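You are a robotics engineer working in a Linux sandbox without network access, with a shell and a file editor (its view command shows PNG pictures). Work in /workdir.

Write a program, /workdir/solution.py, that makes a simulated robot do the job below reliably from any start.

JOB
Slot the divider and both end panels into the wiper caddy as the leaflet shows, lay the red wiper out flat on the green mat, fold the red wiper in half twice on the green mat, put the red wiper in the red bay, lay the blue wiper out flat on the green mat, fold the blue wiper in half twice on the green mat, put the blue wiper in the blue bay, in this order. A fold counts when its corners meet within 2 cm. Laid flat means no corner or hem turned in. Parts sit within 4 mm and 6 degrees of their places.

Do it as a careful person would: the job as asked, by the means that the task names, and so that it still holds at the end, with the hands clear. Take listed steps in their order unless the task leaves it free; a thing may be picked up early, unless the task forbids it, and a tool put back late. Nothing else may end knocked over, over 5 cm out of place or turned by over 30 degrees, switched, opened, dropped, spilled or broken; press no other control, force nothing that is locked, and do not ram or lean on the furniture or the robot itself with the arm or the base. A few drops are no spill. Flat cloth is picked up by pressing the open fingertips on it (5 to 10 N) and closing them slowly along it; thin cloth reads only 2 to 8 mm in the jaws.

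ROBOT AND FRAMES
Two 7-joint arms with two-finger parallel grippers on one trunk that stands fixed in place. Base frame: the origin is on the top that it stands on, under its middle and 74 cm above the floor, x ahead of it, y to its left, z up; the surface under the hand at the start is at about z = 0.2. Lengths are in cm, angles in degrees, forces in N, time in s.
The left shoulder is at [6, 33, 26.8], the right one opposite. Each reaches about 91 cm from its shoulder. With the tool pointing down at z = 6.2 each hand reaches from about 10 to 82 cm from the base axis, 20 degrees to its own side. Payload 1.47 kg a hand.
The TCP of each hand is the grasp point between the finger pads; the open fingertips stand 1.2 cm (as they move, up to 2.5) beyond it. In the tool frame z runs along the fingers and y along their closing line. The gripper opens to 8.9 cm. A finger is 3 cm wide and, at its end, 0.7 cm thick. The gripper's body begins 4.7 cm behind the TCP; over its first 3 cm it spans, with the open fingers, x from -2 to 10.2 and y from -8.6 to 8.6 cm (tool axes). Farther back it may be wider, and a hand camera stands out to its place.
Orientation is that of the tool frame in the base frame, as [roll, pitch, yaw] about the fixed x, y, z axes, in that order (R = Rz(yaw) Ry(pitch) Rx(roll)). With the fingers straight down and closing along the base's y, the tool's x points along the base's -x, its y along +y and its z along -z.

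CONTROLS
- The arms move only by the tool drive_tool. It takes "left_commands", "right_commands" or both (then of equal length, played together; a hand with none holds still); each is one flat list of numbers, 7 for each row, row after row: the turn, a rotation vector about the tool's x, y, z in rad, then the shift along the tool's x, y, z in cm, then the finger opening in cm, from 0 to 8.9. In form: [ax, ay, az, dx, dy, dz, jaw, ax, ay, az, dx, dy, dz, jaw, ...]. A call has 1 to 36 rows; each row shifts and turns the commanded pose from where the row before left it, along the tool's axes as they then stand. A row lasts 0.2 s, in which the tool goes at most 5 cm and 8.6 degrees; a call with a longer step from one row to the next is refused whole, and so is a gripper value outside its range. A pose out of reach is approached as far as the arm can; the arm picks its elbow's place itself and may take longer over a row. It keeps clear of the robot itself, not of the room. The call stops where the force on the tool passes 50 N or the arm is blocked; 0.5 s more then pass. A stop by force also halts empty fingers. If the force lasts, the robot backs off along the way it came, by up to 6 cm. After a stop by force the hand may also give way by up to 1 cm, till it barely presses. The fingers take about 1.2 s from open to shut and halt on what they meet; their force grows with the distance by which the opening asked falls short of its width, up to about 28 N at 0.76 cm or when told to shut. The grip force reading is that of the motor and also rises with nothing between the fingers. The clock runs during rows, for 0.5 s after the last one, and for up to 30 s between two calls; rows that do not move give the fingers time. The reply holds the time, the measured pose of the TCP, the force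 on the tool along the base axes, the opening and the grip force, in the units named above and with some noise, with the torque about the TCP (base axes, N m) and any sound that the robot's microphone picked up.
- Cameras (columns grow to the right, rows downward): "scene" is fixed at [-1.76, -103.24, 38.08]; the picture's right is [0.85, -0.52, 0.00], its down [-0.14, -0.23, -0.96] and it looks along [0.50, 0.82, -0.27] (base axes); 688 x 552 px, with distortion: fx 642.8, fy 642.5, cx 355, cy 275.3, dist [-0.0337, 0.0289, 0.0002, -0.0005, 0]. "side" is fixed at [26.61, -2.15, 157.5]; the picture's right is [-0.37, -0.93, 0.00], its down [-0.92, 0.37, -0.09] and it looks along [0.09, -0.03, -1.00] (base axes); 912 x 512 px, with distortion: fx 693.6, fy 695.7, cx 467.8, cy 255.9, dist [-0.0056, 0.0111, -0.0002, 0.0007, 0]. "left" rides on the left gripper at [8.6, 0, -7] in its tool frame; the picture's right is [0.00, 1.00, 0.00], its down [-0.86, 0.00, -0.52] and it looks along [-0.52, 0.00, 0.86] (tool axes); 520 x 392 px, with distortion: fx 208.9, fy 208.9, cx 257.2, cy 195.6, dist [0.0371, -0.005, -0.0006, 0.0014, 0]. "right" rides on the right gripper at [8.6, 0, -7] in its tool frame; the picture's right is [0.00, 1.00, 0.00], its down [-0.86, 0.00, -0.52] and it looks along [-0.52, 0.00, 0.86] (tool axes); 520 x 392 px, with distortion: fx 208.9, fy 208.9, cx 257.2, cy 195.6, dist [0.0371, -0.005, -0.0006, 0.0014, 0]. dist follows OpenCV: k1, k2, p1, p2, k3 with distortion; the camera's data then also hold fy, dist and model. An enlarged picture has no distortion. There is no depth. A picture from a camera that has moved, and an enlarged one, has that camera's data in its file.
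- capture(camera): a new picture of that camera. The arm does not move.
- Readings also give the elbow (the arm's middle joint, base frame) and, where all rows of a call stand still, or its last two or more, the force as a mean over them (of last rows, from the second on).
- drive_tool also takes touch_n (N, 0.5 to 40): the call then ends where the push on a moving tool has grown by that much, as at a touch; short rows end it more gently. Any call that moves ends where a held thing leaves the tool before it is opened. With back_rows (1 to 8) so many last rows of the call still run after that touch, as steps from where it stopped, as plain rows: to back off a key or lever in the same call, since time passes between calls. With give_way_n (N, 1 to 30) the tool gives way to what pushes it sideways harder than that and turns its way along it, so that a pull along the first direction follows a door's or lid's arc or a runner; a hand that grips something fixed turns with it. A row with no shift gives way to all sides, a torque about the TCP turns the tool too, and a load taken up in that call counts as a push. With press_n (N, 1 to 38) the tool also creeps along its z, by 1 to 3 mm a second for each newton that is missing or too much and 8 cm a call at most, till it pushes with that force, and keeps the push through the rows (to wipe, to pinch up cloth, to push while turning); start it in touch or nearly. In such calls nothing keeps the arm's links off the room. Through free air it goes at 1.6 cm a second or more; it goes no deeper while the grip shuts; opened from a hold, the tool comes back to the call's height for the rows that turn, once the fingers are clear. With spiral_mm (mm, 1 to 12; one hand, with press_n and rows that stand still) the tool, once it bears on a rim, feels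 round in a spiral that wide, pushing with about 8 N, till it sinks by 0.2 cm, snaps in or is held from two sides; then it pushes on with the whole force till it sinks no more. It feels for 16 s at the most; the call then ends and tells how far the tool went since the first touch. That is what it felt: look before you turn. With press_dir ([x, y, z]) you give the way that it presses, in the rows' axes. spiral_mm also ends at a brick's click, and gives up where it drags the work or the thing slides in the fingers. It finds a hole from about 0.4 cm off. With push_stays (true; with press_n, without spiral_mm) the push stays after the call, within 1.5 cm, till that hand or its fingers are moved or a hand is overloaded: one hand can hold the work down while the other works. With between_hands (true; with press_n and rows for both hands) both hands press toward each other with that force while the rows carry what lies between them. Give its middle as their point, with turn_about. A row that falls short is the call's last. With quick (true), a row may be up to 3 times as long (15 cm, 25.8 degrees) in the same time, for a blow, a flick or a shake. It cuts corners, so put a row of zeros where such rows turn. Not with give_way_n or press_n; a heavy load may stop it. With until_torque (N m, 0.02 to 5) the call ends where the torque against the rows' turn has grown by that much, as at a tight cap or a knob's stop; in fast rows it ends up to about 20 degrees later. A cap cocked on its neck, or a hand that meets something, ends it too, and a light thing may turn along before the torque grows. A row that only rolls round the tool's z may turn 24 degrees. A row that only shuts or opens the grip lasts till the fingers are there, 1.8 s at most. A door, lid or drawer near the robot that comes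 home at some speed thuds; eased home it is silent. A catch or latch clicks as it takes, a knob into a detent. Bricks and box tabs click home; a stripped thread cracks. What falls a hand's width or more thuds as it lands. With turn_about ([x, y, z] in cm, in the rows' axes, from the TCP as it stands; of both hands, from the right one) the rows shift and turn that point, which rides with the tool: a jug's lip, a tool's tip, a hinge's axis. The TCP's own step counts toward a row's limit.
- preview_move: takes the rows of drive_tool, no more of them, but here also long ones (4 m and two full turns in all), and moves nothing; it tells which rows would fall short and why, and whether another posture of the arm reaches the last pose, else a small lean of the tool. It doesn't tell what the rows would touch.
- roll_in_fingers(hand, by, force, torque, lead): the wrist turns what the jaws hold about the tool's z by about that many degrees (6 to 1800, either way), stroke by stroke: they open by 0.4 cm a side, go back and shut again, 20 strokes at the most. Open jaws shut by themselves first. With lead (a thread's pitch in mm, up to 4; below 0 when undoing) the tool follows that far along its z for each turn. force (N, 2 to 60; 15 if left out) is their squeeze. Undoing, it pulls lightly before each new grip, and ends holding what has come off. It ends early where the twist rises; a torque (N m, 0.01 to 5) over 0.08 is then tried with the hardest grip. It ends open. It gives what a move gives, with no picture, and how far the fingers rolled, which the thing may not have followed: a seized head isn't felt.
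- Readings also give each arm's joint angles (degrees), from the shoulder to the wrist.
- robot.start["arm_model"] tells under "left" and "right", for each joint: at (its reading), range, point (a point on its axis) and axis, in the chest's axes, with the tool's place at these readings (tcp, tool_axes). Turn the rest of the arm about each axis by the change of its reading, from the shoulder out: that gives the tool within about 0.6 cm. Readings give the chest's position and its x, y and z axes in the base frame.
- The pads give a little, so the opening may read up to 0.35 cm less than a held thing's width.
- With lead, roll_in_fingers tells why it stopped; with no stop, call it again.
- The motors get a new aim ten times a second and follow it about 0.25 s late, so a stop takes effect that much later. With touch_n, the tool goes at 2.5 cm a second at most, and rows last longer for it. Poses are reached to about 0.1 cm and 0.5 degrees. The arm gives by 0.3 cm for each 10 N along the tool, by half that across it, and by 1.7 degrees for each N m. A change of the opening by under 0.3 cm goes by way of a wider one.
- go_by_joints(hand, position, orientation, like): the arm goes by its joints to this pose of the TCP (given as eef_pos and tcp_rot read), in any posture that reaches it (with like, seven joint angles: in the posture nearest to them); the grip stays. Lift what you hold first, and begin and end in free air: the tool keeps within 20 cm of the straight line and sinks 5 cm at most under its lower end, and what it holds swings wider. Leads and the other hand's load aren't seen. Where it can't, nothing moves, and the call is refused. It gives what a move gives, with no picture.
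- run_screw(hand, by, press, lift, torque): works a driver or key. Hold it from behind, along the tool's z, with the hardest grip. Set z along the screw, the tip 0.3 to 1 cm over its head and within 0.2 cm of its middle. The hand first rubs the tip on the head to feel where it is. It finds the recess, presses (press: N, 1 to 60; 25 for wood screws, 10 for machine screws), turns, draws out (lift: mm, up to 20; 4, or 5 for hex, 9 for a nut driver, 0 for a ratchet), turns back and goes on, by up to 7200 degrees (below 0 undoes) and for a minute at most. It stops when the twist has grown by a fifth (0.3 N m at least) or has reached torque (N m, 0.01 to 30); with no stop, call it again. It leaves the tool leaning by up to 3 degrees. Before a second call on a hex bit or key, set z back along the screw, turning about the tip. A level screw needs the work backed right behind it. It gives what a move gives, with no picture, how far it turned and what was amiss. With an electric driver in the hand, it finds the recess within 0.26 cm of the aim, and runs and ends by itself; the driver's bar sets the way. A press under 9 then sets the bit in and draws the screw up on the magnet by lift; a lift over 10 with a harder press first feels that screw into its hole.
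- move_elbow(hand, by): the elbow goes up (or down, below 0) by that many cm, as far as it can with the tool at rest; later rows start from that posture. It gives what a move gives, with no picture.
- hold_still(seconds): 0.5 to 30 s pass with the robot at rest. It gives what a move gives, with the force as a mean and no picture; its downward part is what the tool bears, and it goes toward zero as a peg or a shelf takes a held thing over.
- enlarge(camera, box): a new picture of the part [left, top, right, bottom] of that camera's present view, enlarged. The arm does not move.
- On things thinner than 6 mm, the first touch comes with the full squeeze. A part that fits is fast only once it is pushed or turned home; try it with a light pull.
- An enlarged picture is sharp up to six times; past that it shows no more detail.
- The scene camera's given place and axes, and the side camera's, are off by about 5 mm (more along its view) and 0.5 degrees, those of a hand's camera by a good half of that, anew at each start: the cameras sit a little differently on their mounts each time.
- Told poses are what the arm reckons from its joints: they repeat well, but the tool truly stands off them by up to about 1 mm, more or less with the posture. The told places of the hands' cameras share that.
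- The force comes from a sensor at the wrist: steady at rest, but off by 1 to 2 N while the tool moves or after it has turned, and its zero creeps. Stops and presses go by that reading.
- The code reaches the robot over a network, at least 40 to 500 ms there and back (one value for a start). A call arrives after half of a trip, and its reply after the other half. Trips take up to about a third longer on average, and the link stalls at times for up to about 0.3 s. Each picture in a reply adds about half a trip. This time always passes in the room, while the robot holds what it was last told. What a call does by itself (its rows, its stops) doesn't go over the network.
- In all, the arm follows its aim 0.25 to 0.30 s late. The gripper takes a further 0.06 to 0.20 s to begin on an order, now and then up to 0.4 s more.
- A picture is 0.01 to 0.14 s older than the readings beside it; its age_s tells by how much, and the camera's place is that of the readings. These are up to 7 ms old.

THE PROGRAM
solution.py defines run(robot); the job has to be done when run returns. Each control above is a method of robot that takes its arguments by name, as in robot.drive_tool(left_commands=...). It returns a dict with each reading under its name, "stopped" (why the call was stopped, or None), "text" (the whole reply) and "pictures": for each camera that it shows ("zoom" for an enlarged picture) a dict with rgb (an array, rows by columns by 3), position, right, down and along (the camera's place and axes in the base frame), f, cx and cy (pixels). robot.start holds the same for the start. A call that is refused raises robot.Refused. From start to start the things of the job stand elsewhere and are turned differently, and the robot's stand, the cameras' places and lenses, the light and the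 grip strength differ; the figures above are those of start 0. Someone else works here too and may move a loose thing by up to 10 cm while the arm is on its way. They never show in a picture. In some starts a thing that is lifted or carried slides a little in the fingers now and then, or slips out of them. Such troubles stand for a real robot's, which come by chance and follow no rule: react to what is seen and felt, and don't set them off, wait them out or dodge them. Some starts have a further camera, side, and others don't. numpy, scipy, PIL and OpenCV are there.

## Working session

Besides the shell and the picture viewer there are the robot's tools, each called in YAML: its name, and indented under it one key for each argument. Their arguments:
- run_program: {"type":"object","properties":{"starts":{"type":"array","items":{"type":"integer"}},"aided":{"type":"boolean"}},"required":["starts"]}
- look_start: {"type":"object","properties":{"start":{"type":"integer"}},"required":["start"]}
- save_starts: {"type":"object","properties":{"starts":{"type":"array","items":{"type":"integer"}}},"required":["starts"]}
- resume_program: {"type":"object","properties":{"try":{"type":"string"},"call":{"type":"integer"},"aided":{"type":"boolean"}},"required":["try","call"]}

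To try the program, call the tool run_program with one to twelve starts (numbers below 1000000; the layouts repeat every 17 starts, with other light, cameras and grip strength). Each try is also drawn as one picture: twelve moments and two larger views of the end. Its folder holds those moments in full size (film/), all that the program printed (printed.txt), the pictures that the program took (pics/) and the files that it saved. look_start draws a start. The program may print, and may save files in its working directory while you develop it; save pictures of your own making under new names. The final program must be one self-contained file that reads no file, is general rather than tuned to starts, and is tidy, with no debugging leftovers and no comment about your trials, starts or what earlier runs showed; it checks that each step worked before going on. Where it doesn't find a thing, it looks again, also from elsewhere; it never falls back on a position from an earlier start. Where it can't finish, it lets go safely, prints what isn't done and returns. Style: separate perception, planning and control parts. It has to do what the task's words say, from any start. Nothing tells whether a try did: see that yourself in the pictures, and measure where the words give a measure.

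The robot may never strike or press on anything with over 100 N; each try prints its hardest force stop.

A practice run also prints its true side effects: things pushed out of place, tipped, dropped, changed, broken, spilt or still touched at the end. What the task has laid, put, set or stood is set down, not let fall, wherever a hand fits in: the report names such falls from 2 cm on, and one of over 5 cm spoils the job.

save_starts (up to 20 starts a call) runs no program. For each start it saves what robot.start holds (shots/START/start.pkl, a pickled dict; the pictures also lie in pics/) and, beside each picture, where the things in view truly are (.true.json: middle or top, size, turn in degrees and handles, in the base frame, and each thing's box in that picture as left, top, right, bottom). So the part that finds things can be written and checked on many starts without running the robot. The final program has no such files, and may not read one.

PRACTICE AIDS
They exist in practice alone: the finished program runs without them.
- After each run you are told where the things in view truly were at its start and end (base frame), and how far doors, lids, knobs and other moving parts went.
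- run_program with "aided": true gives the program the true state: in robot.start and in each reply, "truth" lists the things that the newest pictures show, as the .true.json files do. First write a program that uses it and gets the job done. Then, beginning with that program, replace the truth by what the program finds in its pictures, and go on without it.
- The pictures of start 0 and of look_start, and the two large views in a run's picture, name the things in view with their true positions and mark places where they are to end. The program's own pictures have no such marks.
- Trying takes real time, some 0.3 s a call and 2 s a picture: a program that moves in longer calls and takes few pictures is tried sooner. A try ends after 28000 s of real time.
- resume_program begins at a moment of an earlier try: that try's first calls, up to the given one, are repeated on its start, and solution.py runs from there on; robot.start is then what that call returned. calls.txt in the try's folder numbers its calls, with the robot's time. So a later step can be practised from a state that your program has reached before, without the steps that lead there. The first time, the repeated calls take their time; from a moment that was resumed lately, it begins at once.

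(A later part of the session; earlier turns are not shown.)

```bash
cd /workdir; sed -n 1,400p src/e_plan.py
```

```text
# ---------------------------------------------------------------- planning: reach and room

TRAVEL_HEIGHT, PERCH_HEIGHT = 15.0, 34.0
MOST_TWIST, ARMS_APART = 163.0, 2.4
TIP_ON_CLOTH = 2.9
LOOK_PITCH = 12.0


def azimuth(hand, xy):
    return float(heading(np.asarray(xy[:2]) - SHOULDER[hand]))


def wound(hand, xy, yaw):
    """The count of a yaw that lies in the middle turn of the wrist at a place."""
    middle = azimuth(hand, xy) + 180 * SIDE[hand]
    return middle + wrap(yaw - middle)


def winding(hand, p):
    """The angle of the wrist's last joint at a pose, with the arm in its natural posture."""
    return SIDE[hand] * (p[3] - azimuth(hand, p)) - 180


def twist(hand, p):
    return abs(winding(hand, p))


def natural_posture(hand, p):
    return [-SIDE[hand] * azimuth(hand, p), -30.0, 0.0, 140.0, 0.0, 70.0, winding(hand, p)]


def strain(hand, p):
    """By how much a pose is too far (above 0) or too near (below 0) for the arm."""
    finger = attitude(p).apply([0, 0, 1.0])
    wrist = p[:3] - 26.9 * finger - lift(SHOULDER[hand], 26.8)
    sideways = wrist - (wrist @ finger) * finger
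    far = norm(wrist - 7.6 * unit(sideways)) - 62.5
    return max(far, 0.0) + min(norm(wrist[:2]) - 19.0, norm(wrist) - 23.0, 0.0)


def crosses_trunk(hand, p):
    """Whether the arm would reach across close before the trunk."""
    return SIDE[hand] * p[1] < 0 and p[0] < 30


def eased(hand, p):
    """The pose, leaned toward or away from the shoulder as far as the arm needs."""
    q = p.copy()
    for _ in range(15):
        excess = strain(hand, q)
        if excess == 0:
            break
        q[4:6] += leaning(along(azimuth(hand, p)), -3 * np.sign(excess))
    return q


def hand_points(p):
    """Points on the outside of the hand."""
    tip, body = p[6] / 2 + 0.7, 6.3 + 0.26 * p[6]
    half = [(1.5, tip, 2.4), (-1.5, tip, 2.4), (1.8, tip + 2.6, -1.5), (-1.8, tip + 2.6, -1.5),
            (2, body, -4.7), (-2, body, -4.7), (10.2, 2.5, -4.7), (12, 2.5, -8),
            (4, 6.5, -12), (-4, 6.5, -12), (7, 7, -24), (-7, 7, -24)]
    return p[:3] + attitude(p).apply([(x, y * s, z) for x, y, z in half for s in (-1, 1)])


def arm_balls(hand, p):
    """Centres and radii of balls that enclose the hand, the wrist and half of the forearm."""
    body, shoulder = 3.0 + 0.26 * p[6], lift(SHOULDER[hand], 26.8)
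    balls = np.array([(0, 0, 0, 1.6 + p[6] / 2), (0, body, -6.5, 3.4), (0, -body, -6.5, 3.4), (4.5, 0, -7, 3.2),
                      (9, 0, -7.5, 3.2), (0, 0, -13, 5.2), (0, 0, -19, 5.2), (0, 0, -25, 5.2)])
    centres = p[:3] + attitude(p).apply(balls[:, :3])
    finger, back = unit(p[:3] - centres[-1]), shoulder - centres[-1]
    wrist = centres[-1] + 7.6 * unit(back - (back @ finger) * finger)
    elbow = (wrist + shoulder) / 2 + [0, 0, np.sqrt(max(0.0, 32.5 ** 2 - norm(wrist - shoulder) ** 2 / 4))]
    return np.vstack([centres, wrist + np.outer([0, 0.25, 0.5], elbow - wrist)]), np.append(balls[:, 3], [5.5] * 3)


def clearance(poses):
    """The least distance between the two arms at these poses."""
    (a, ra), (b, rb) = (arm_balls(hand, poses[hand]) for hand in HANDS)
    return (norm(a[:, None] - b) - ra[:, None] - rb).min()


def fouls(p, points, margin=0.4):
    """Whether any of the points lies in the hand."""
    x, y, z = attitude(p).inv().apply(points - p[:3]).T
    tip = p[6] / 2 + 0.7
    half = np.interp(-z, [-2.5, 1.5, 4.7], [tip, tip + 2.6, 6.3 + 0.26 * p[6]])
    body = (z < 2.5 + margin) & (np.abs(x) < 2 + margin) & (np.abs(y) < half + margin)
    return bool((body | ((z < margin - 4.7) & (x > 0) & (x < 12) & (np.abs(y) < 2.5 + margin))).any())


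@dataclass
class Table:
    """What is known of the work place."""
    caddy: Frame = None
    mat: Mat = None
    sighted: dict = field(default_factory=dict)

    def in_leaflet(self, points, margin=0.6):
        local = self.mat.frame.into(points[..., :2])
        behind = local[..., 0] - self.mat.depth(local[..., 1]) - LEAFLET_SLOPE * points[..., 2]
        return ((behind > -margin) & (points[..., 2] < LEAFLET_TOP + margin)
                & (local[..., 1] > LEAFLET_SPAN[0]) & (local[..., 1] < LEAFLET_SPAN[1]))

    def in_caddy(self, points, margin=0.6):
        local = np.abs(self.caddy.into(points[..., :2]))
        height = np.where(local[..., 0] > SLOT_PITCH - 2, CADDY_FLOOR + PANEL_HEIGHT["end panel"], CADDY_RIM)
        return (local < CADDY_HALF + margin).all(-1) & (points[..., 2] < height + margin)

    def roomy(self, p, caddy=True):
        """Whether the hand at this pose is clear of the leaflet and the caddy."""
        points = hand_points(p)
        return not ((self.mat and self.in_leaflet(points).any())
                    or (caddy and self.caddy and self.in_caddy(points).any()))

    def beside_caddy(self, xy):
        """Whether loose things of the job may lie at a place."""
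        local = self.caddy.into(xy)
        return ((local[..., 1] > CADDY_HALF[1] + 1) & (local[..., 0] > -42) & (local[..., 0] < 32)
                & ~self.in_leaflet(lift(xy, 0.0), margin=0.0))

    def free_span(self):
        """The free stretch of the mat along its y."""
        wall = self.mat.frame.into(self.caddy.out([[-CADDY_HALF[0], CADDY_HALF[1]], CADDY_HALF]))
        return wall[:, 1].max(), 0.0

    def spot(self, width=WIPER):
        """Where a wiper is to lie open, as nearly between the arms as can be, and half the mat's depth there."""
        low, high = self.free_span()
        y = max(min(self.mat.frame.into([30.0, 0.0])[1], high - width / 2 - 1.5), low + 22.5)
        depth = min(self.mat.depth(y - WIPER / 2), self.mat.depth(y + WIPER / 2))
        return Frame(self.mat.frame.out([depth / 2, y]), self.mat.frame.angle), depth / 2

    def on_mat(self, outline):
        """The share of an outline's area that lies on the mat."""
        local = self.mat.frame.into(outline.points)
        return area_of(np.clip(local, [0.0, -np.inf], [np.inf, 0.0])) / area_of(local)

    def bay(self, colour, turn=0.0):
        return Frame(self.caddy.out([BAY_AT[colour], 0.0]), self.caddy.angle + turn)

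    def lane(self, colour):
        """The places along the way into a bay, which keep the wiper off the leaflet, and that way's frame."""
        bay, ahead = self.bay(colour, -90), np.array([stage[0] for stage in BAY_WAY])
        x, y = self.mat.frame.into(bay.out([-16.0, 0.0]))
        aside = min(0.0, self.mat.depth(y) - WIPER / 4 - x)
        return bay.out(np.stack([ahead, aside * np.interp(ahead, [-16.0, -4.0, 4.0], [1.0, 0.0, -0.2])], -1)), bay

    def suits(self, hand, poses):
        """Whether the hand has room at all of the poses, and its wrist the turn."""
        return all(self.roomy(p) and twist(hand, p) < MOST_TWIST for p in poses)


def viewpoint(hand, target, height, yaw):
    """A pose from which the hand's camera looks down on a place, from aside if the arm needs that."""
    back = -along(azimuth(hand, target))
    upright = attitude(pose(target, 0, yaw, OPEN, leaning(along(yaw), LOOK_PITCH)))
    for aside in (0, 4, -4, 8, -8, 12, -12, 16, 20, 25, 30, 35):
        rotation = Rotation.from_rotvec(lift(leaning(back, np.degrees(np.arctan2(aside, height))), 0), degrees=True) * upright
        position = lift(target + aside * back, height) - rotation.apply(CAMERA_AT)
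        p = pose_from(position, rotation, pose(target, 0, wound(hand, position, yaw), OPEN))
        if strain(hand, p) == 0:
            break
    return p


def resting(hand, turn=0.0):
    xy = SHOULDER[hand] + [34.0, 28.0 * SIDE[hand]]
    return pose(xy, 32.0, azimuth(hand, xy) + (180 + turn) * SIDE[hand], OPEN)


def outside(hand, p, radius):
    """The pose, moved away from the arm's base till it is at least so far from it."""
    offset = p[:2] - SHOULDER[hand]
    return moved(p, max(0.0, radius - norm(offset)) * unit(offset))


def perches(poses):
    """Poses in free air near the present ones, far enough apart for the arms to change their posture."""
    places = {hand: SHOULDER[hand] + np.clip(norm(p[:2] - SHOULDER[hand]), 28, 44) * along(azimuth(hand, p))
              for hand, p in poses.items()}
    lack = max(0.0, 36.0 - (places["left"][1] - places["right"][1])) / 2
    high = {hand: outside(hand, pose(places[hand] + [0.0, SIDE[hand] * lack], PERCH_HEIGHT, 0.0, p[6]), 28.0)
            for hand, p in poses.items()}
    return {hand: wound_like(hand, high[hand], p) for hand, p in poses.items()}


def wound_like(hand, p, other):
    """The pose, turned so that the wrist is wound as at another one."""
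    return pose(p, p[2], other[3] + azimuth(hand, p) - azimuth(hand, other), p[6], p[4:6])


def route(hand, start, goal, height=TRAVEL_HEIGHT, aside=0.0):
    """Up, out to the arm's own side if asked, round its base and down: always six poses."""
    up, over = moved(start, z=max(start[2], height)), moved(goal, z=max(goal[2], height))
    radius = min(norm(up[:2] - SHOULDER[hand]), norm(over[:2] - SHOULDER[hand]), 30.0)
    away, beside = (outside(hand, moved(p, (0.0, SIDE[hand] * aside)), radius) for p in (up, over))
    for p, near in ((away, up), (beside, over)):
        p[3] += azimuth(hand, p) - azimuth(hand, near) if twist(hand, p) > max(160, twist(hand, near)) else 0.0
    return [up, away, outside(hand, (away + beside) / 2, radius), beside, over, goal]


# ---------------------------------------------------------------- planning: panels

SLOTS = (("divider", 0.0), ("end panel", SLOT_PITCH), ("end panel", -SLOT_PITCH))
GRIP_DEPTH, FOOT_GRIP_DEPTH = {"divider": 0.5, "end panel": 2.0}, -1.25
PANEL_JAW, CARRY_OVER = 3.0, 9.8
PANEL_HOLDS = ((0, 0.0), (12, 0.0), (-12, 0.0), (24, 1.2), (-20, -0.8), (34, 2.2), (12, 4.5), (24, 5.0), (36, 5.5),
               (-12, -4.5), (48, 6.5))


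def panel_grip(hand, panel, flip, pitch, offset):
    yaw = wound(hand, panel.frame.origin, panel.frame.angle + flip)
    depth = FOOT_GRIP_DEPTH if panel.tilt else GRIP_DEPTH[panel.kind] * (1.0 if pitch < 30 else 0.6)
    return pose(panel.frame.origin + offset * along(yaw), panel.top - depth, yaw, PANEL_JAW, leaning(along(yaw), pitch))


def seated(table, kind, slot):
    return Panel(kind, Frame(table.caddy.out([slot, 0.0]), table.caddy.angle + 90), CADDY_FLOOR)


def sits_at(seen, goal):
    return (seen.score > 0.3 and norm(seen.frame.origin - goal.frame.origin) < 0.6
            and abs(wrap(seen.frame.angle - goal.frame.angle, 180)) < 3)


def way_into_slot(place, goal, end):
    """Dip one lower corner of the panel into the slot, draw it up to the wall, level the panel and lower it."""
    u = end * along(goal.frame.angle)
    corner, rim, way = lift(goal.frame.origin + PANEL_HALF * u, goal.floor), CADDY_RIM - CADDY_FLOOR, []
    for angle, slide, height in ((6, -0.35, rim + 1.0), (6, -0.35, rim - 0.6), (6, 0.18, rim - 0.6),
                                 (0, 0.2, rim - 0.6), (0, 0.0, rim - 0.9), (0, 0.0, -1.0)):
        turn = Rotation.from_rotvec(lift(leaning(u, angle), 0), degrees=True)
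        position = corner + turn.apply(place[:3] - corner) + lift(slide * u, height)
        way.append(pose_from(position, turn * attitude(place), moved(place, jaw=0.0)))
    return way


def set_aside(table, panel, others):
    """The panel as it would be at the freest place of the mat; a toppled one, where it can be set upright."""
    mat, (low, high) = table.mat.frame, table.free_span()
    places = [replace(panel, frame=Frame(mat.out([x, y]), mat.angle + turn), floor=MAT_TOP)
              for x in (11.0, 17.0) for y in np.arange(low + 12, high - 8, 4.0) for turn in ((0, 180) if panel.tilt else (0, 90))]
    places.sort(key=lambda place: norm(place.frame.origin - panel.frame.origin) / 20 - min([12.0, *map(place.distance, others)]))
    return next((place for place in places if not panel.tilt or righting_ways(table, place, others)), places[0])


def transfers(table, panel, goal, others):
    """Ways to take a panel to a goal, as (hand, flip at the pick, flip at the goal, pitch, offset), easiest first."""
    ways = []
    for hand, take, put, (pitch, offset) in itertools.product(HANDS, (0, 180), (0, 180), PANEL_HOLDS):
        ends = panel_grip(hand, panel, take, pitch, offset), panel_grip(hand, goal, put, pitch, offset)
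        if (all(table.roomy(p, caddy=False) and twist(hand, p) < 160 and abs(strain(hand, p)) < 4 for p in ends)
                and not any(fouls(ends[0], other.edges()) for other in others)
                and (not panel.tilt or (take == put and abs(pitch) < 15))):
            cost = (abs(pitch) / 6 + abs(offset) / 2 + abs(ends[0][3] - ends[1][3]) / 90 + 3 * (hand == "left")
                    + sum(abs(strain(hand, p)) + max(0, twist(hand, p) - 110) / 15 for p in ends))
            ways.append((cost, (hand, take, put, pitch, offset)))
    return [way for _, way in sorted(ways, key=lambda way: way[0])]


def righting_path(hand, panel, flip):
    """A path that presses the raised edge of a toppled panel's foot back and down, till the panel stands."""
    back, yaw, path = -panel.frame.axes[1], wound(hand, panel.frame.origin, panel.frame.angle + flip), []
    for tilt in np.radians(np.linspace(panel.tilt, 5.0, 7)):
        p = pose(panel.frame.origin + (2 * FOOT_HALF[1] * np.cos(tilt) - 0.2 * np.sin(tilt)) * back,
                 panel.floor + 2 * FOOT_HALF[1] * np.sin(tilt) + 0.2 * max(0.0, np.cos(tilt)), yaw, 6.0,
                 leaning(back, 12.0 if flip > 0 else 18.0))
        p[:3] -= attitude(p).apply([-0.8 * np.sign(flip), 0.0, 2.0])
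        path.append(p)
    return path


def righting_ways(table, panel, others):
    """The hands and their flips that have room to set a toppled panel upright where it lies, easiest first."""
    options = []
    for hand, flip in itertools.product(HANDS, (90, -90)):
        path = righting_path(hand, panel, flip)
        if (table.suits(hand, path) and not any(strain(hand, p) or crosses_trunk(hand, p) for p in path)
                and not any(fouls(p, other.edges(), margin=1.0) for p in path for other in others)):
            options.append((twist(hand, path[0]) / 9 + abs(norm(path[0][:2] - SHOULDER[hand]) - 42) - flip / 30, hand, flip))
    return [option[1:] for option in sorted(options)]


# ---------------------------------------------------------------- planning: holding and stroking cloth

TIP = 2.5
PINCH_INSET = 1.8
HEM_JAW, HEM_DEPTH, TIP_JAW, TIP_DEPTH = 4.2, 3.0, 4.4, 3.3
STROKE_JAW, STROKE_INSET = 0.4, 2.9


def fingertips_at(hand, xy, z, yaw, jaw, tilt=(0.0, 0.0)):
    """A pose, leaned as far as the arm needs, with the fingertips where an upright hand would have them."""
    p = eased(hand, pose(xy, z, yaw, jaw, tilt))
    p[:3] -= TIP * (attitude(p).apply([0, 0, 1.0]) + [0, 0, 1])
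    p[2] += np.sin(np.radians(norm(p[4:6])))
    return p


@dataclass
class Pinch:
    """Where the jaws shut on a wiper, which way its edge lies from there, and how wide they start.
    The hand leans away from the other one by its splay, and turns by its skew once the wiper is up."""
    place: np.ndarray
    outward: np.ndarray
    width: float
    splay: float = 0.0
    skew: float = 0.0


def hem_pinch(point, u, inward):
    return Pinch(point + PINCH_INSET * u + HEM_DEPTH * inward, -inward, HEM_JAW)


def tip_pinch(tip):
    return Pinch(tip.point + TIP_DEPTH * tip.inward, -tip.inward, TIP_JAW)


def on_one_layer(pinch, tip, surface, deeper):
    """The pinch, moved in from a square tip till no edge runs under the fingers, so that it takes one layer only."""
    if abs(tip.angle - 90) > 16 or tip.roughness > 0.3:
        return pinch
    reach = pinch.width / 2 + 0.5

    def cost(shift):
        under = patch(pinch.place + shift * tip.inward, pinch.outward, (-reach, reach), (-1.4, 1.4))
        return max(surface.clutter(under), 0.06) + shift / 40

    return replace(pinch, place=pinch.place + min(np.arange(deeper, 6.1, 0.75), key=cost) * tip.inward)


def pair_pinches(first, second, is_hem, surface, deeper):
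    """Pinches at two tips: across the hem between them at a square corner, else across the tip."""
    u, pinches = unit(second.point - first.point), []
    for tip, arm, side in ((first, first.forward, 1), (second, second.backward, -1)):
        square = is_hem and tip.angle > 68 and arm @ u * side > 0.87
        pinch = hem_pinch(tip.point, arm, side * across(arm)) if square else tip_pinch(tip)
        pinch.skew = float(wrap(heading(u) - 90 - heading(pinch.outward))) if is_hem else 0.0
        pinches.append(on_one_layer(pinch, tip, surface, deeper))
    return pinches


@dataclass
class Hold:
    """Both hands on one edge of a wiper. Its frame has y along that edge."""
    frame: Frame
    pinches: dict
    yaws: dict
    spread: float = 0.0

    def offset(self, hand):
        y = self.frame.into(self.pinches[hand].place)[1]
        return y + np.sign(y) * self.spread

    def turn(self, frame):
        return wrap(frame.angle - self.frame.angle)

    def pose(self, hand, frame, x, z, lean=0.0, raised=1.0, jaw=0.0):
        pinch, y = self.pinches[hand], self.offset(hand)
        yaw = self.yaws[hand] + self.turn(frame) + raised * pinch.skew
        tilt = leaning(along(yaw), np.sign(y * along(yaw) @ frame.axes[1]) * pinch.splay) + leaning(frame.axes[0], lean)
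        return fingertips_at(hand, frame.out([x, y]), z, yaw, jaw, tilt)

    def paths(self, frame, way):
        """The hands' paths that take the held edge through (x, z) or (x, z, lean) in a frame."""
        return {hand: [self.pose(hand, frame, *stage) for stage in way] for hand in HANDS}

    def grips(self):
        return {hand: self.pose(hand, self.frame, 0.0, TIP_ON_CLOTH, raised=0.0, jaw=pinch.width) for hand, pinch in self.pinches.items()}

    def fits(self, table):
        """Whether the hands have room at the grips, and reach them with no more lean than is meant."""
        grips = self.grips()
        return (all(abs(norm(p[4:6]) - abs(self.pinches[hand].splay)) < 0.6 and table.suits(hand, [p]) for hand, p in grips.items())
                and clearance(grips) > ARMS_APART)

    def lifting(self, frame, x, lean=0.0):
        """From the pinch to hanging free over a place."""
        between = Frame((self.frame.origin + frame.origin) / 2, self.frame.angle + self.turn(frame) / 2)
        stages = (self.frame, 0.0, 7.0, 0.0, 0.0), (between, 0.0, 18.0, 0.0, 0.5), (frame, 0.0, 30.0), (frame, x, 30.0, lean)
        return {hand: [self.pose(hand, *stage) for stage in stages] for hand in HANDS}

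    def outward(self, frame):
        return {hand: along(heading(pinch.outward) + self.turn(frame)) for hand, pinch in self.pinches.items()}

    def gap(self):
        return abs(self.offset("left") - self.offset("right"))


def holds(frame, pinches):
    """The holds with these pinches, those with the cameras outboard first."""
    options = []
    for hand, pinch in pinches.items():
        outboard = frame.angle - 90 * np.sign(frame.into(pinch.place)[1])
        yaws = [wound(hand, frame.origin, heading(pinch.outward) + flip) for flip in (90, -90)]
        options.append(sorted(yaws, key=lambda yaw: max(100, abs(wrap(yaw + pinch.skew - outboard))) + twist(hand, pose(frame.origin, 0, yaw, 0)) / 9))
```

```bash
cd /workdir; sed -n 400,720p src/e_plan.py
```

```text
        options.append(sorted(yaws, key=lambda yaw: max(100, abs(wrap(yaw + pinch.skew - outboard))) + twist(hand, pose(frame.origin, 0, yaw, 0)) / 9))
    return [Hold(frame, pinches, dict(zip(pinches, yaws))) for yaws in itertools.product(*options)]


def stroking_ways(table, strokes, at):
    """Each hand's poses at the start and the end of one or two strokes (start, shift), easiest first."""
    def choices(hand, start, shift):
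        for turn in range(0, 360, 45):
            yaw = wound(hand, start, table.mat.frame.angle + turn)
            path = [fingertips_at(hand, xy, TIP_ON_CLOTH, yaw, STROKE_JAW) for xy in (start, start + shift)]
            if table.suits(hand, path) and all(strain(hand, p) == 0 and norm(p[4:6]) < 16 for p in path):
                cost = abs(yaw - at[hand][3]) / 60 + max(0, twist(hand, path[0]) - 110) / 15 + sum(norm(p[4:6]) for p in path) / 5
                yield cost + norm(start - SHOULDER[hand]) / 10, hand, path

    options = []
    for hands in itertools.permutations(HANDS, len(strokes)):
        for chosen in itertools.product(*(choices(hand, *stroke) for hand, stroke in zip(hands, strokes))):
            paths = {hand: path for _, hand, path in chosen}
            gap = min(clearance({hand: paths[hand][k] for hand in HANDS}) for k in (0, 1)) if len(paths) > 1 else 6.0
            if gap > 3.0:
                options.append((sum(cost for cost, _, _ in chosen) - min(gap, 6.0), paths))
    return [paths for _, paths in sorted(options, key=lambda option: option[0])[:4]]


# ---------------------------------------------------------------- planning: laying a wiper flat

SPLAYS = ((0, 0), (12, 0), (0, 12), (12, 12), (21, 0), (0, 21), (21, -9), (-9, 21), (19, 19))


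@dataclass
class Progress:
    """What has been tried on a wiper that is to lie flat."""
    trail: np.ndarray = None
    hung_from: str = None
    slides: int = 0
    hem_lays: int = 0
    setbacks: int = 0
    ironed: list = field(default_factory=list)

    def laid(self, trail, hung_from):
        self.trail, self.hung_from, self.slides, self.setbacks, self.ironed = trail, hung_from, 0, 0, []
        self.hem_lays = self.hem_lays + 1 if hung_from == "hem" else 0


def lies_flat(table, outline, sheet, slides):
    """Whether a wiper lies flat and on the mat; what slides do not take out any more is a mere ripple."""
    return (sheet.fault < (1.0 if slides < 2 else 1.35) and table.on_mat(outline) > (0.97 if slides < 3 else 0.93)
            and abs(sheet.frame.angle - table.mat.frame.angle) < 20)


def curled_corners(sheet, past):
    """The corners of a nearly flat wiper that are to be ironed; one that is still far off gets a second pass."""
    return [k for k, curl in enumerate(sheet.curls)
            if sheet.open and sheet.cover > 0.96 and curl > (0.55, 0.9, np.inf)[past.ironed.count(k)]]


def ironing_ways(table, corner, outward, at):
    """One hand and its two poses: the inner finger rests on the cloth while the outer one slides off its corner."""
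    options = []
    for hand, flip, slant in itertools.product(HANDS, (90, -90), (0, 20, -20, 38, -38)):
        u, yaw = along(heading(outward) + slant), wound(hand, corner, heading(outward) + slant + flip)
        path = [fingertips_at(hand, corner - outward - back * u, TIP_ON_CLOTH, yaw, jaw) for back, jaw in ((5.2, STROKE_JAW), (2.4, 6.0))]
        if table.suits(hand, path) and all(norm(p[4:6]) < 14 and abs(p[4:6] @ across(u)) < 2.5 for p in path):
            options.append((abs(slant) + abs(yaw - at[hand][3]) / 6 + twist(hand, path[0]) / 9 + norm(corner - at[hand][:2]) / 2, hand, path))
    return [option[1:] for option in sorted(options, key=lambda option: option[0])]


def slides_for(table, sheet, past):
    """Slides (leading side, shift) that roll out the worst hem of an open wiper or centre a flat one, best first."""
    spot, room = table.spot()
    if not sheet.open or abs(sheet.frame.angle - spot.angle) > 20:
        return []
    outward = along(sheet.frame.angle + np.array([270.0, 0.0, 90.0, 180.0]))
    (x, y), (wall, edge) = spot.into(sheet.points).T, np.array(table.free_span()) - table.mat.frame.into(spot.origin)[1]
    free = y.min() - wall - 6.0, room - 0.4 - x.max(), edge + 1.0 - y.max(), x.min() + room + 4.0
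    home = np.array([0.3 - x.mean(), min(0.0, edge - 1.0 - y.max()) + max(0.0, wall + 7.0 - y.min())]) @ spot.axes
    if sheet.fault < (1.0 if past.slides < 2 else 1.35):
        wanted = [(int((outward @ home).argmax()), (outward @ home).max())]
    else:
        suspect = sheet.rucks + sheet.dents / 40 - (0 if past.trail is None else 0.012 * outward @ past.trail)
        worst = int(suspect.argmax())
        lack = WIPER - min(norm(sheet.points[k] - sheet.points[k - 1]) for k in (worst, worst - 2))
        wanted = [((worst + 2) % 4, np.clip(2 * lack + 1.5, 3.0, 7.0)), (worst, 3.5)]
    slides = []
    for (side, amount), part in itertools.product(wanted, (1.0, 0.7)):
        length, sideways = part * min(amount, free[side]), across(outward[side])
        if length > min(1.6, 0.6 * amount) and length > 0.5:
            slides.append((side, length * outward[side] + np.clip(home @ sideways, -length / 4, length / 4) * sideways))
    return slides


def slide_strokes(sheet, side, shift):
    """Sets of strokes that draw a wiper along by one side: at its corners, parting a little to keep that side
    straight; where the hands do not get there, farther in, or at its middle."""
    first, second = (corner.point + STROKE_INSET * corner.inward for corner in (sheet.corners[side], sheet.corners[(side + 1) % 4]))
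    u, apart = unit(second - first), 0.12 * norm(shift)
    pairs = [[(first + a * u, shift - apart * u), (second - b * u, shift + apart * u)] for a, b in ((0, 0), (5, 0), (0, 5))]
    return pairs + [[((first + second) / 2, shift)]]


def abreast(table, pinches, angle):
    """The holds that come side by side when turned to an angle, each with the way that their edge then faces."""
    found = []
    for splays, direction in itertools.product(SPLAYS, (1, -1)):
        right, left = (replace(pinch, splay=splay) for pinch, splay in zip(pinches[::direction], splays))
        turn = float(wrap(heading(left.place - right.place) - 90 - angle))
        if abs(turn) < 105 and norm(left.place - right.place) > 9:
            frame = Frame((left.place + right.place) / 2, angle + turn)
            found += [(abs(turn) - 15 * direction + 2 * np.abs(splays).sum(), hold, direction)
                      for hold in holds(frame, {"left": left, "right": right}) if hold.fits(table)]
    return [option[1:] for option in sorted(found, key=lambda option: option[0])]


def laying_ways(room, direction, is_hem):
    """Ways (x, z, lean) to lower a hanging wiper and draw it along the mat, longest drag first."""
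    length = WIPER - HEM_DEPTH
    if direction > 0:
        end = room - 2.5 if is_hem else 5.5
        styles = [(room - 4 - length - drag, end, lean, -16.0 * is_hem) for drag, lean in ((4, 8), (4, 22), (1, 22), (-2, 30))]
    else:
        land = 1.2 - room
        styles = [(land, land + length + drag, 0.0, 0.0) for drag in (4.5, 2.5, 0.5, -2.5)]
    return [[(direction * x, z, lean) for x, z, lean in
             ((land, 30.0, first), (land, 26.5, first), (land + 4, 24.0, first), (end - 2.5, 9.0, last),
              (end, 6.0, last), (end, 3.4, last))] for land, end, first, last in styles]


def spreading_ways(table, pinches, is_hem):
    """Holds with two pinches, each with its way to lay the wiper and that way's frame, easiest first."""
    spot, room = table.spot(WIPER if is_hem else 1.4 * WIPER)
    for style, (hold, direction) in itertools.product(range(4), abreast(table, pinches, spot.angle)):
        yield hold, laying_ways(room, direction if is_hem else 1, is_hem)[style], spot


def kite_way(table, hand, grip, outward, direction):
    """One hand's path that hangs a wiper from a corner and lays it out along the mat."""
    spot, _ = table.spot()
    low, _ = table.free_span()
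    wall = low - table.mat.frame.into(spot.origin)[1]
    tail, head = (wall + 3.0, wall + 39.0) if direction > 0 else (wall + 46.5, wall + 9.5)
    turn = wrap(spot.angle + 90 * direction - heading(outward))
    yaw = wound(hand, spot.origin, grip[3] + turn)
    raised = grip[:2] + [min(0.0, 0.6 * (spot.origin[0] - grip[0])), 0.0]
    way = [(grip[:2], grip[2] + 8.0, grip[3]), (raised, 30.0, grip[3]), ([spot.origin[0], raised[1]], 44.0, (grip[3] + yaw) / 2),
           (spot.out([0, tail - direction]), 44.0, yaw), (spot.out([0, tail]), 37.0, yaw),
           (spot.out([0, tail + 8 * direction]), 31.0, yaw), (spot.out([0, head - 2 * direction]), 8.0, yaw),
           (spot.out([0, head]), 6.0, yaw), (spot.out([0, head - 2 * direction]), 3.4, yaw)]
    return [eased(hand, pose(xy, z, a, 0.0)) for xy, z, a in way]


def kite_ways(table, pinch, at):
    """One hand, its grip, its path and the way that it draws the wiper out, easiest first."""
    options = []
    for hand, flip, direction in itertools.product(HANDS, (90, -90), (1, -1)):
        yaw = wound(hand, pinch.place, heading(pinch.outward) + flip)
        grip = fingertips_at(hand, pinch.place, TIP_ON_CLOTH, yaw, pinch.width)
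        way = kite_way(table, hand, grip, pinch.outward, direction)
        if strain(hand, grip) == 0 and norm(grip[4:6]) < 13 and table.suits(hand, [grip, *way]):
            cost = (abs(way[-1][3] - yaw) + abs(yaw - at[hand][3]) / 2 + 3 * norm(way[3][4:6])
                    + 10 * norm(way[-1][4:6]) + 30 * norm(grip[4:6]) + 2 * norm(pinch.place - SHOULDER[hand]))
            options.append((cost, hand, grip, way, direction * along(table.mat.frame.angle + 90)))
    return [option[1:] for option in sorted(options, key=lambda option: option[0])]


# ---------------------------------------------------------------- planning: folding and stowing

# A wiper is folded by lifting both ends of its middle line till the halves hang together, and laying it over.
FOLD_LAY = ((-10.3, 17.7), (-8.3, 15.3), (-5.3, 14.5), (-1.3, 12.3), (3.7, 7.9), (7.2, 4.7), (8.7, 3.4))
FOLD_LANDS = 2.6
FOLD_TURNS = (0, 16, -16, 32, -32, 48, -48, 64, -64)

# The pinches at the two ends of the middle line, for the first and the second fold: (inset, opening, splay).
OPEN_PINCHES = ((1.9, 4.0, 0.0), (1.9, 4.0, 0.0))
STRIP_PINCHES = ((1.65, 4.0, 22.0), (1.6, 4.0, 5.0))

# Fingertips take only the layer that they touch. So where two hems lie on each other, they first push the upper one
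# in a little, leaning inward, and then rock back onto the lower one.
PEEL_PUSH, PEEL_LEAN = 1.05, 6.0

# A sweep gathers an edge against the inner finger: (outer finger, inner finger, roll), measured in from that edge.
STOW_SWEEP = ((-0.9, 2.8, 6.5), (2.8, 2.8, 11.0))

# A folded wiper furls when it hangs free. So it is towed, with its tail on the mat and then on the caddy's rim.
# The way into a bay, from its middle: (ahead, height, lean back).
BAY_WAY = ((-20.0, 9.0, 0.0), (-12.0, 11.5, 0.0), (-6.0, 11.2, 0.0), (0.0, 8.6, 0.0), (3.6, 6.4, 6.0), (5.0, 4.4, 10.0))
TOW_LENGTH = 8.0


@dataclass
class Fold:
    """A hold on a wiper's middle line, and the frame along whose x it is laid over, forward (1) or backward (-1)."""
    hold: Hold
    frame: Frame
    way: int
    peel: bool

    @property
    def result(self):
        """Where the folded wiper will lie, with x toward its crease."""
        return Frame(self.frame.out([self.way * FOLD_LANDS, 0.0]), self.frame.angle + 90 - 90 * self.way)

    def paths(self):
        """The hands' paths: the grips, three poses on the way up, and the lay."""
        hold, (x, top) = self.hold, FOLD_LAY[0]
        between = Frame((hold.frame.origin + self.frame.out([self.way * x, 0.0])) / 2, self.frame.angle - hold.turn(self.frame) / 2)
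        stages = [(hold.frame, 0.0, 6.5), (hold.frame, 0.0, top), (between, 0.0, top)]
        stages += [(self.frame, self.way * x, z) for x, z in FOLD_LAY]
        return {hand: [grip, *(hold.pose(hand, *stage) for stage in stages)] for hand, grip in hold.grips().items()}

    def peeling(self):
        """The hands' paths before the grips. The one at the hems, named first, pushes the upper hem in while the other waits."""
        (hand, pinch), (other, far) = self.hold.pinches.items()
        inward, grips = unit(far.place - pinch.place), self.hold.grips()
        push = [fingertips_at(hand, pinch.place - back * inward, TIP_ON_CLOTH, grips[hand][3], pinch.width, leaning(inward, PEEL_LEAN))
                for back in (PEEL_PUSH, 0.0)]
        waiting = eased(other, moved(grips[other], 7.0 * inward + [0.0, 5.0 * SIDE[other]], dz=9.0))
        return {hand: push + [grips[hand]] * 2, other: [waiting] * 3 + [moved(grips[other], dz=2.0)]}

    def whole_paths(self):
        before = self.peeling() if self.peel else {hand: [] for hand in HANDS}
        return {hand: before[hand] + path for hand, path in self.paths().items()}

    def cost(self, table):
        """How awkward the fold is for the arms; infinite where they cannot make it."""
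        if not self.hold.fits(table):
            return np.inf
        paths = self.whole_paths()
        gap = min(clearance(dict(zip(paths, step))) for step in zip(*paths.values()))
        if gap < ARMS_APART or not all(table.suits(hand, path) and not any(strain(hand, p) for p in path) for hand, path in paths.items()):
            return np.inf
        return (abs(self.hold.turn(self.frame)) / 3 - min(gap, 6.0)
                + sum(max(0.0, max(twist(hand, p) for p in path) - 120) / 12 + np.ptp([norm(p[4:6]) for p in path[-10:]]) / 2
                      for hand, path in paths.items()))


def folds(table, line, turn, peel=False):
    """Folds along a line, with the wiper turned by so much in the air, as (cost, fold), easiest first."""
    u, spot, sizes = unit(line[1] - line[0]), table.spot()[0], STRIP_PINCHES if peel else OPEN_PINCHES
    pinches = [Pinch(end + inset * way, across(u), opening, splay) for end, way, (inset, opening, splay) in zip(line, (u, -u), sizes)]
    frame = Frame((pinches[0].place + pinches[1].place) / 2, float(heading(u)) - 90)
    found = [Fold(hold, Frame(spot.origin, frame.angle + turn), way, peel)
             for order in (HANDS, HANDS[::-1]) for hold in holds(frame, dict(zip(order, pinches))) for way in (1, -1)]
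    return sorted((pair for pair in ((fold.cost(table), fold) for fold in found) if pair[0] < np.inf), key=lambda pair: pair[0])


def first_folds(table, sheet):
    """Folds of an open wiper, easiest first, counting in the second fold that each one leads to."""
    middles = (sheet.square_corners + np.roll(sheet.square_corners, -1, 0)) / 2
    sequels, last = {}, []
    for turn in FOLD_TURNS:
        options = []
        for cost, fold in folds(table, middles[::2], turn) + folds(table, middles[1::2], turn):
            key = round(float(wrap(fold.result.angle)))
            if key not in sequels:
                line = fold.result.out([[-WIPER / 4, 0.0], [WIPER / 4, 0.0]])
                sequels[key] = min((cost for cost, _ in folds(table, line, 0, peel=True)), default=np.inf)
            (options if sequels[key] < np.inf else last).append((cost + sequels[key], fold))
        yield from (fold for _, fold in sorted(options, key=lambda option: option[0]))
    yield from (fold for _, fold in last)


def second_folds(table, strip, colour):
    """Folds of a strip, easiest first, with those ahead whose crease comes to face the wiper's bay."""
    entry = table.lane(colour)[0][0]
    for turn in FOLD_TURNS:
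        options = [(cost + abs(wrap(fold.result.angle - heading(entry - fold.result.origin))) / 5, fold)
                   for cost, fold in folds(table, strip.middle_line(), turn, peel=True)]
        yield from (fold for _, fold in sorted(options, key=lambda option: option[0]))


def towing(start, places):
    """The frames of a wiper's held edge as it is towed from its start through the places: four to each place."""
    frames = [start]
    for place in places:
        for xy in np.linspace(frames[-1].origin, place, 5)[1:]:
            frames.append(Frame(xy, frames[-1].angle + wrap(heading(xy - frames[-1].out([-TOW_LENGTH, 0.0])) - frames[-1].angle)))
    return frames[1:]


def stowing_ways(table, colour, folded):
    """One hand, its sweep at the middle of a folded wiper's crease, its way into the bay and that way's direction."""
    crease, (places, bay) = Frame(folded.middle_line()[1], folded.frame.angle), table.lane(colour)
    start = Frame(crease.out([-STOW_SWEEP[-1][0], 0.0]), crease.angle)
    towed = towing(start, [start.out([3.0, 0.0]), *places[:2]])
    square = towed[-1].angle + wrap(bay.angle - towed[-1].angle)
    stages = [(frame, z, 0.0) for frame, z in zip(towed[3:], np.interp(range(9), (0, 4, 8), (6.5, BAY_WAY[0][1], BAY_WAY[1][1])))]
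    stages += [(Frame(xy, square), z, lean) for xy, (_, z, lean) in zip(places[2:], BAY_WAY[2:])]
    options = []
    for hand, flip in itertools.product(HANDS, (90, -90)):
        offset = wound(hand, crease.origin, crease.angle + flip) - crease.angle
        sweep = [fingertips_at(hand, crease.out([-(outer + inner) / 2, 0.0]), TIP_ON_CLOTH, crease.angle + offset, inner - outer,
                               leaning(crease.axes[0], roll)) for outer, inner, roll in STOW_SWEEP]
        way = [fingertips_at(hand, frame.origin, z, frame.angle + offset, 0.0, leaning(-frame.axes[0], lean)) for frame, z, lean in stages]
        if table.suits(hand, sweep) and all(twist(hand, p) < MOST_TWIST and table.roomy(p, caddy=False) for p in way):
            cost = 10 * norm(way[-3][4:6]) + 10 * norm(sweep[0][4:6]) + max(twist(hand, p) for p in way) / 4
            options.append((cost + norm(bay.origin - SHOULDER[hand]), hand, sweep, way, bay.axes[0]))
    return [option[1:] for option in sorted(options, key=lambda option: option[0])]


def unstowing_ways(table, colour):
    """One hand, its grip on a wiper in its bay and its way back to the mat; the camera stays over the divider."""
    bay, (spot, _) = table.bay(colour), table.spot()
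    place = bay.out([-np.sign(BAY_AT[colour]), 0.0])
    for hand in sorted(HANDS, key=lambda hand: norm(place - SHOULDER[hand])):
        yaw = wound(hand, place, bay.angle + 180 * (BAY_AT[colour] < 0))
        grip = fingertips_at(hand, place, TIP_ON_CLOTH + CADDY_FLOOR, yaw, TIP_JAW)
        way = [eased(hand, wound_like(hand, pose(xy, z, 0.0, 0.0), grip)) for xy, z in
               ((place, 12.0), (place, 36.0), (spot.out([0.0, -6.0]), 36.0), (spot.out([0.0, -6.0]), 14.0), (spot.origin, 4.0))]
        yield hand, grip, way
```

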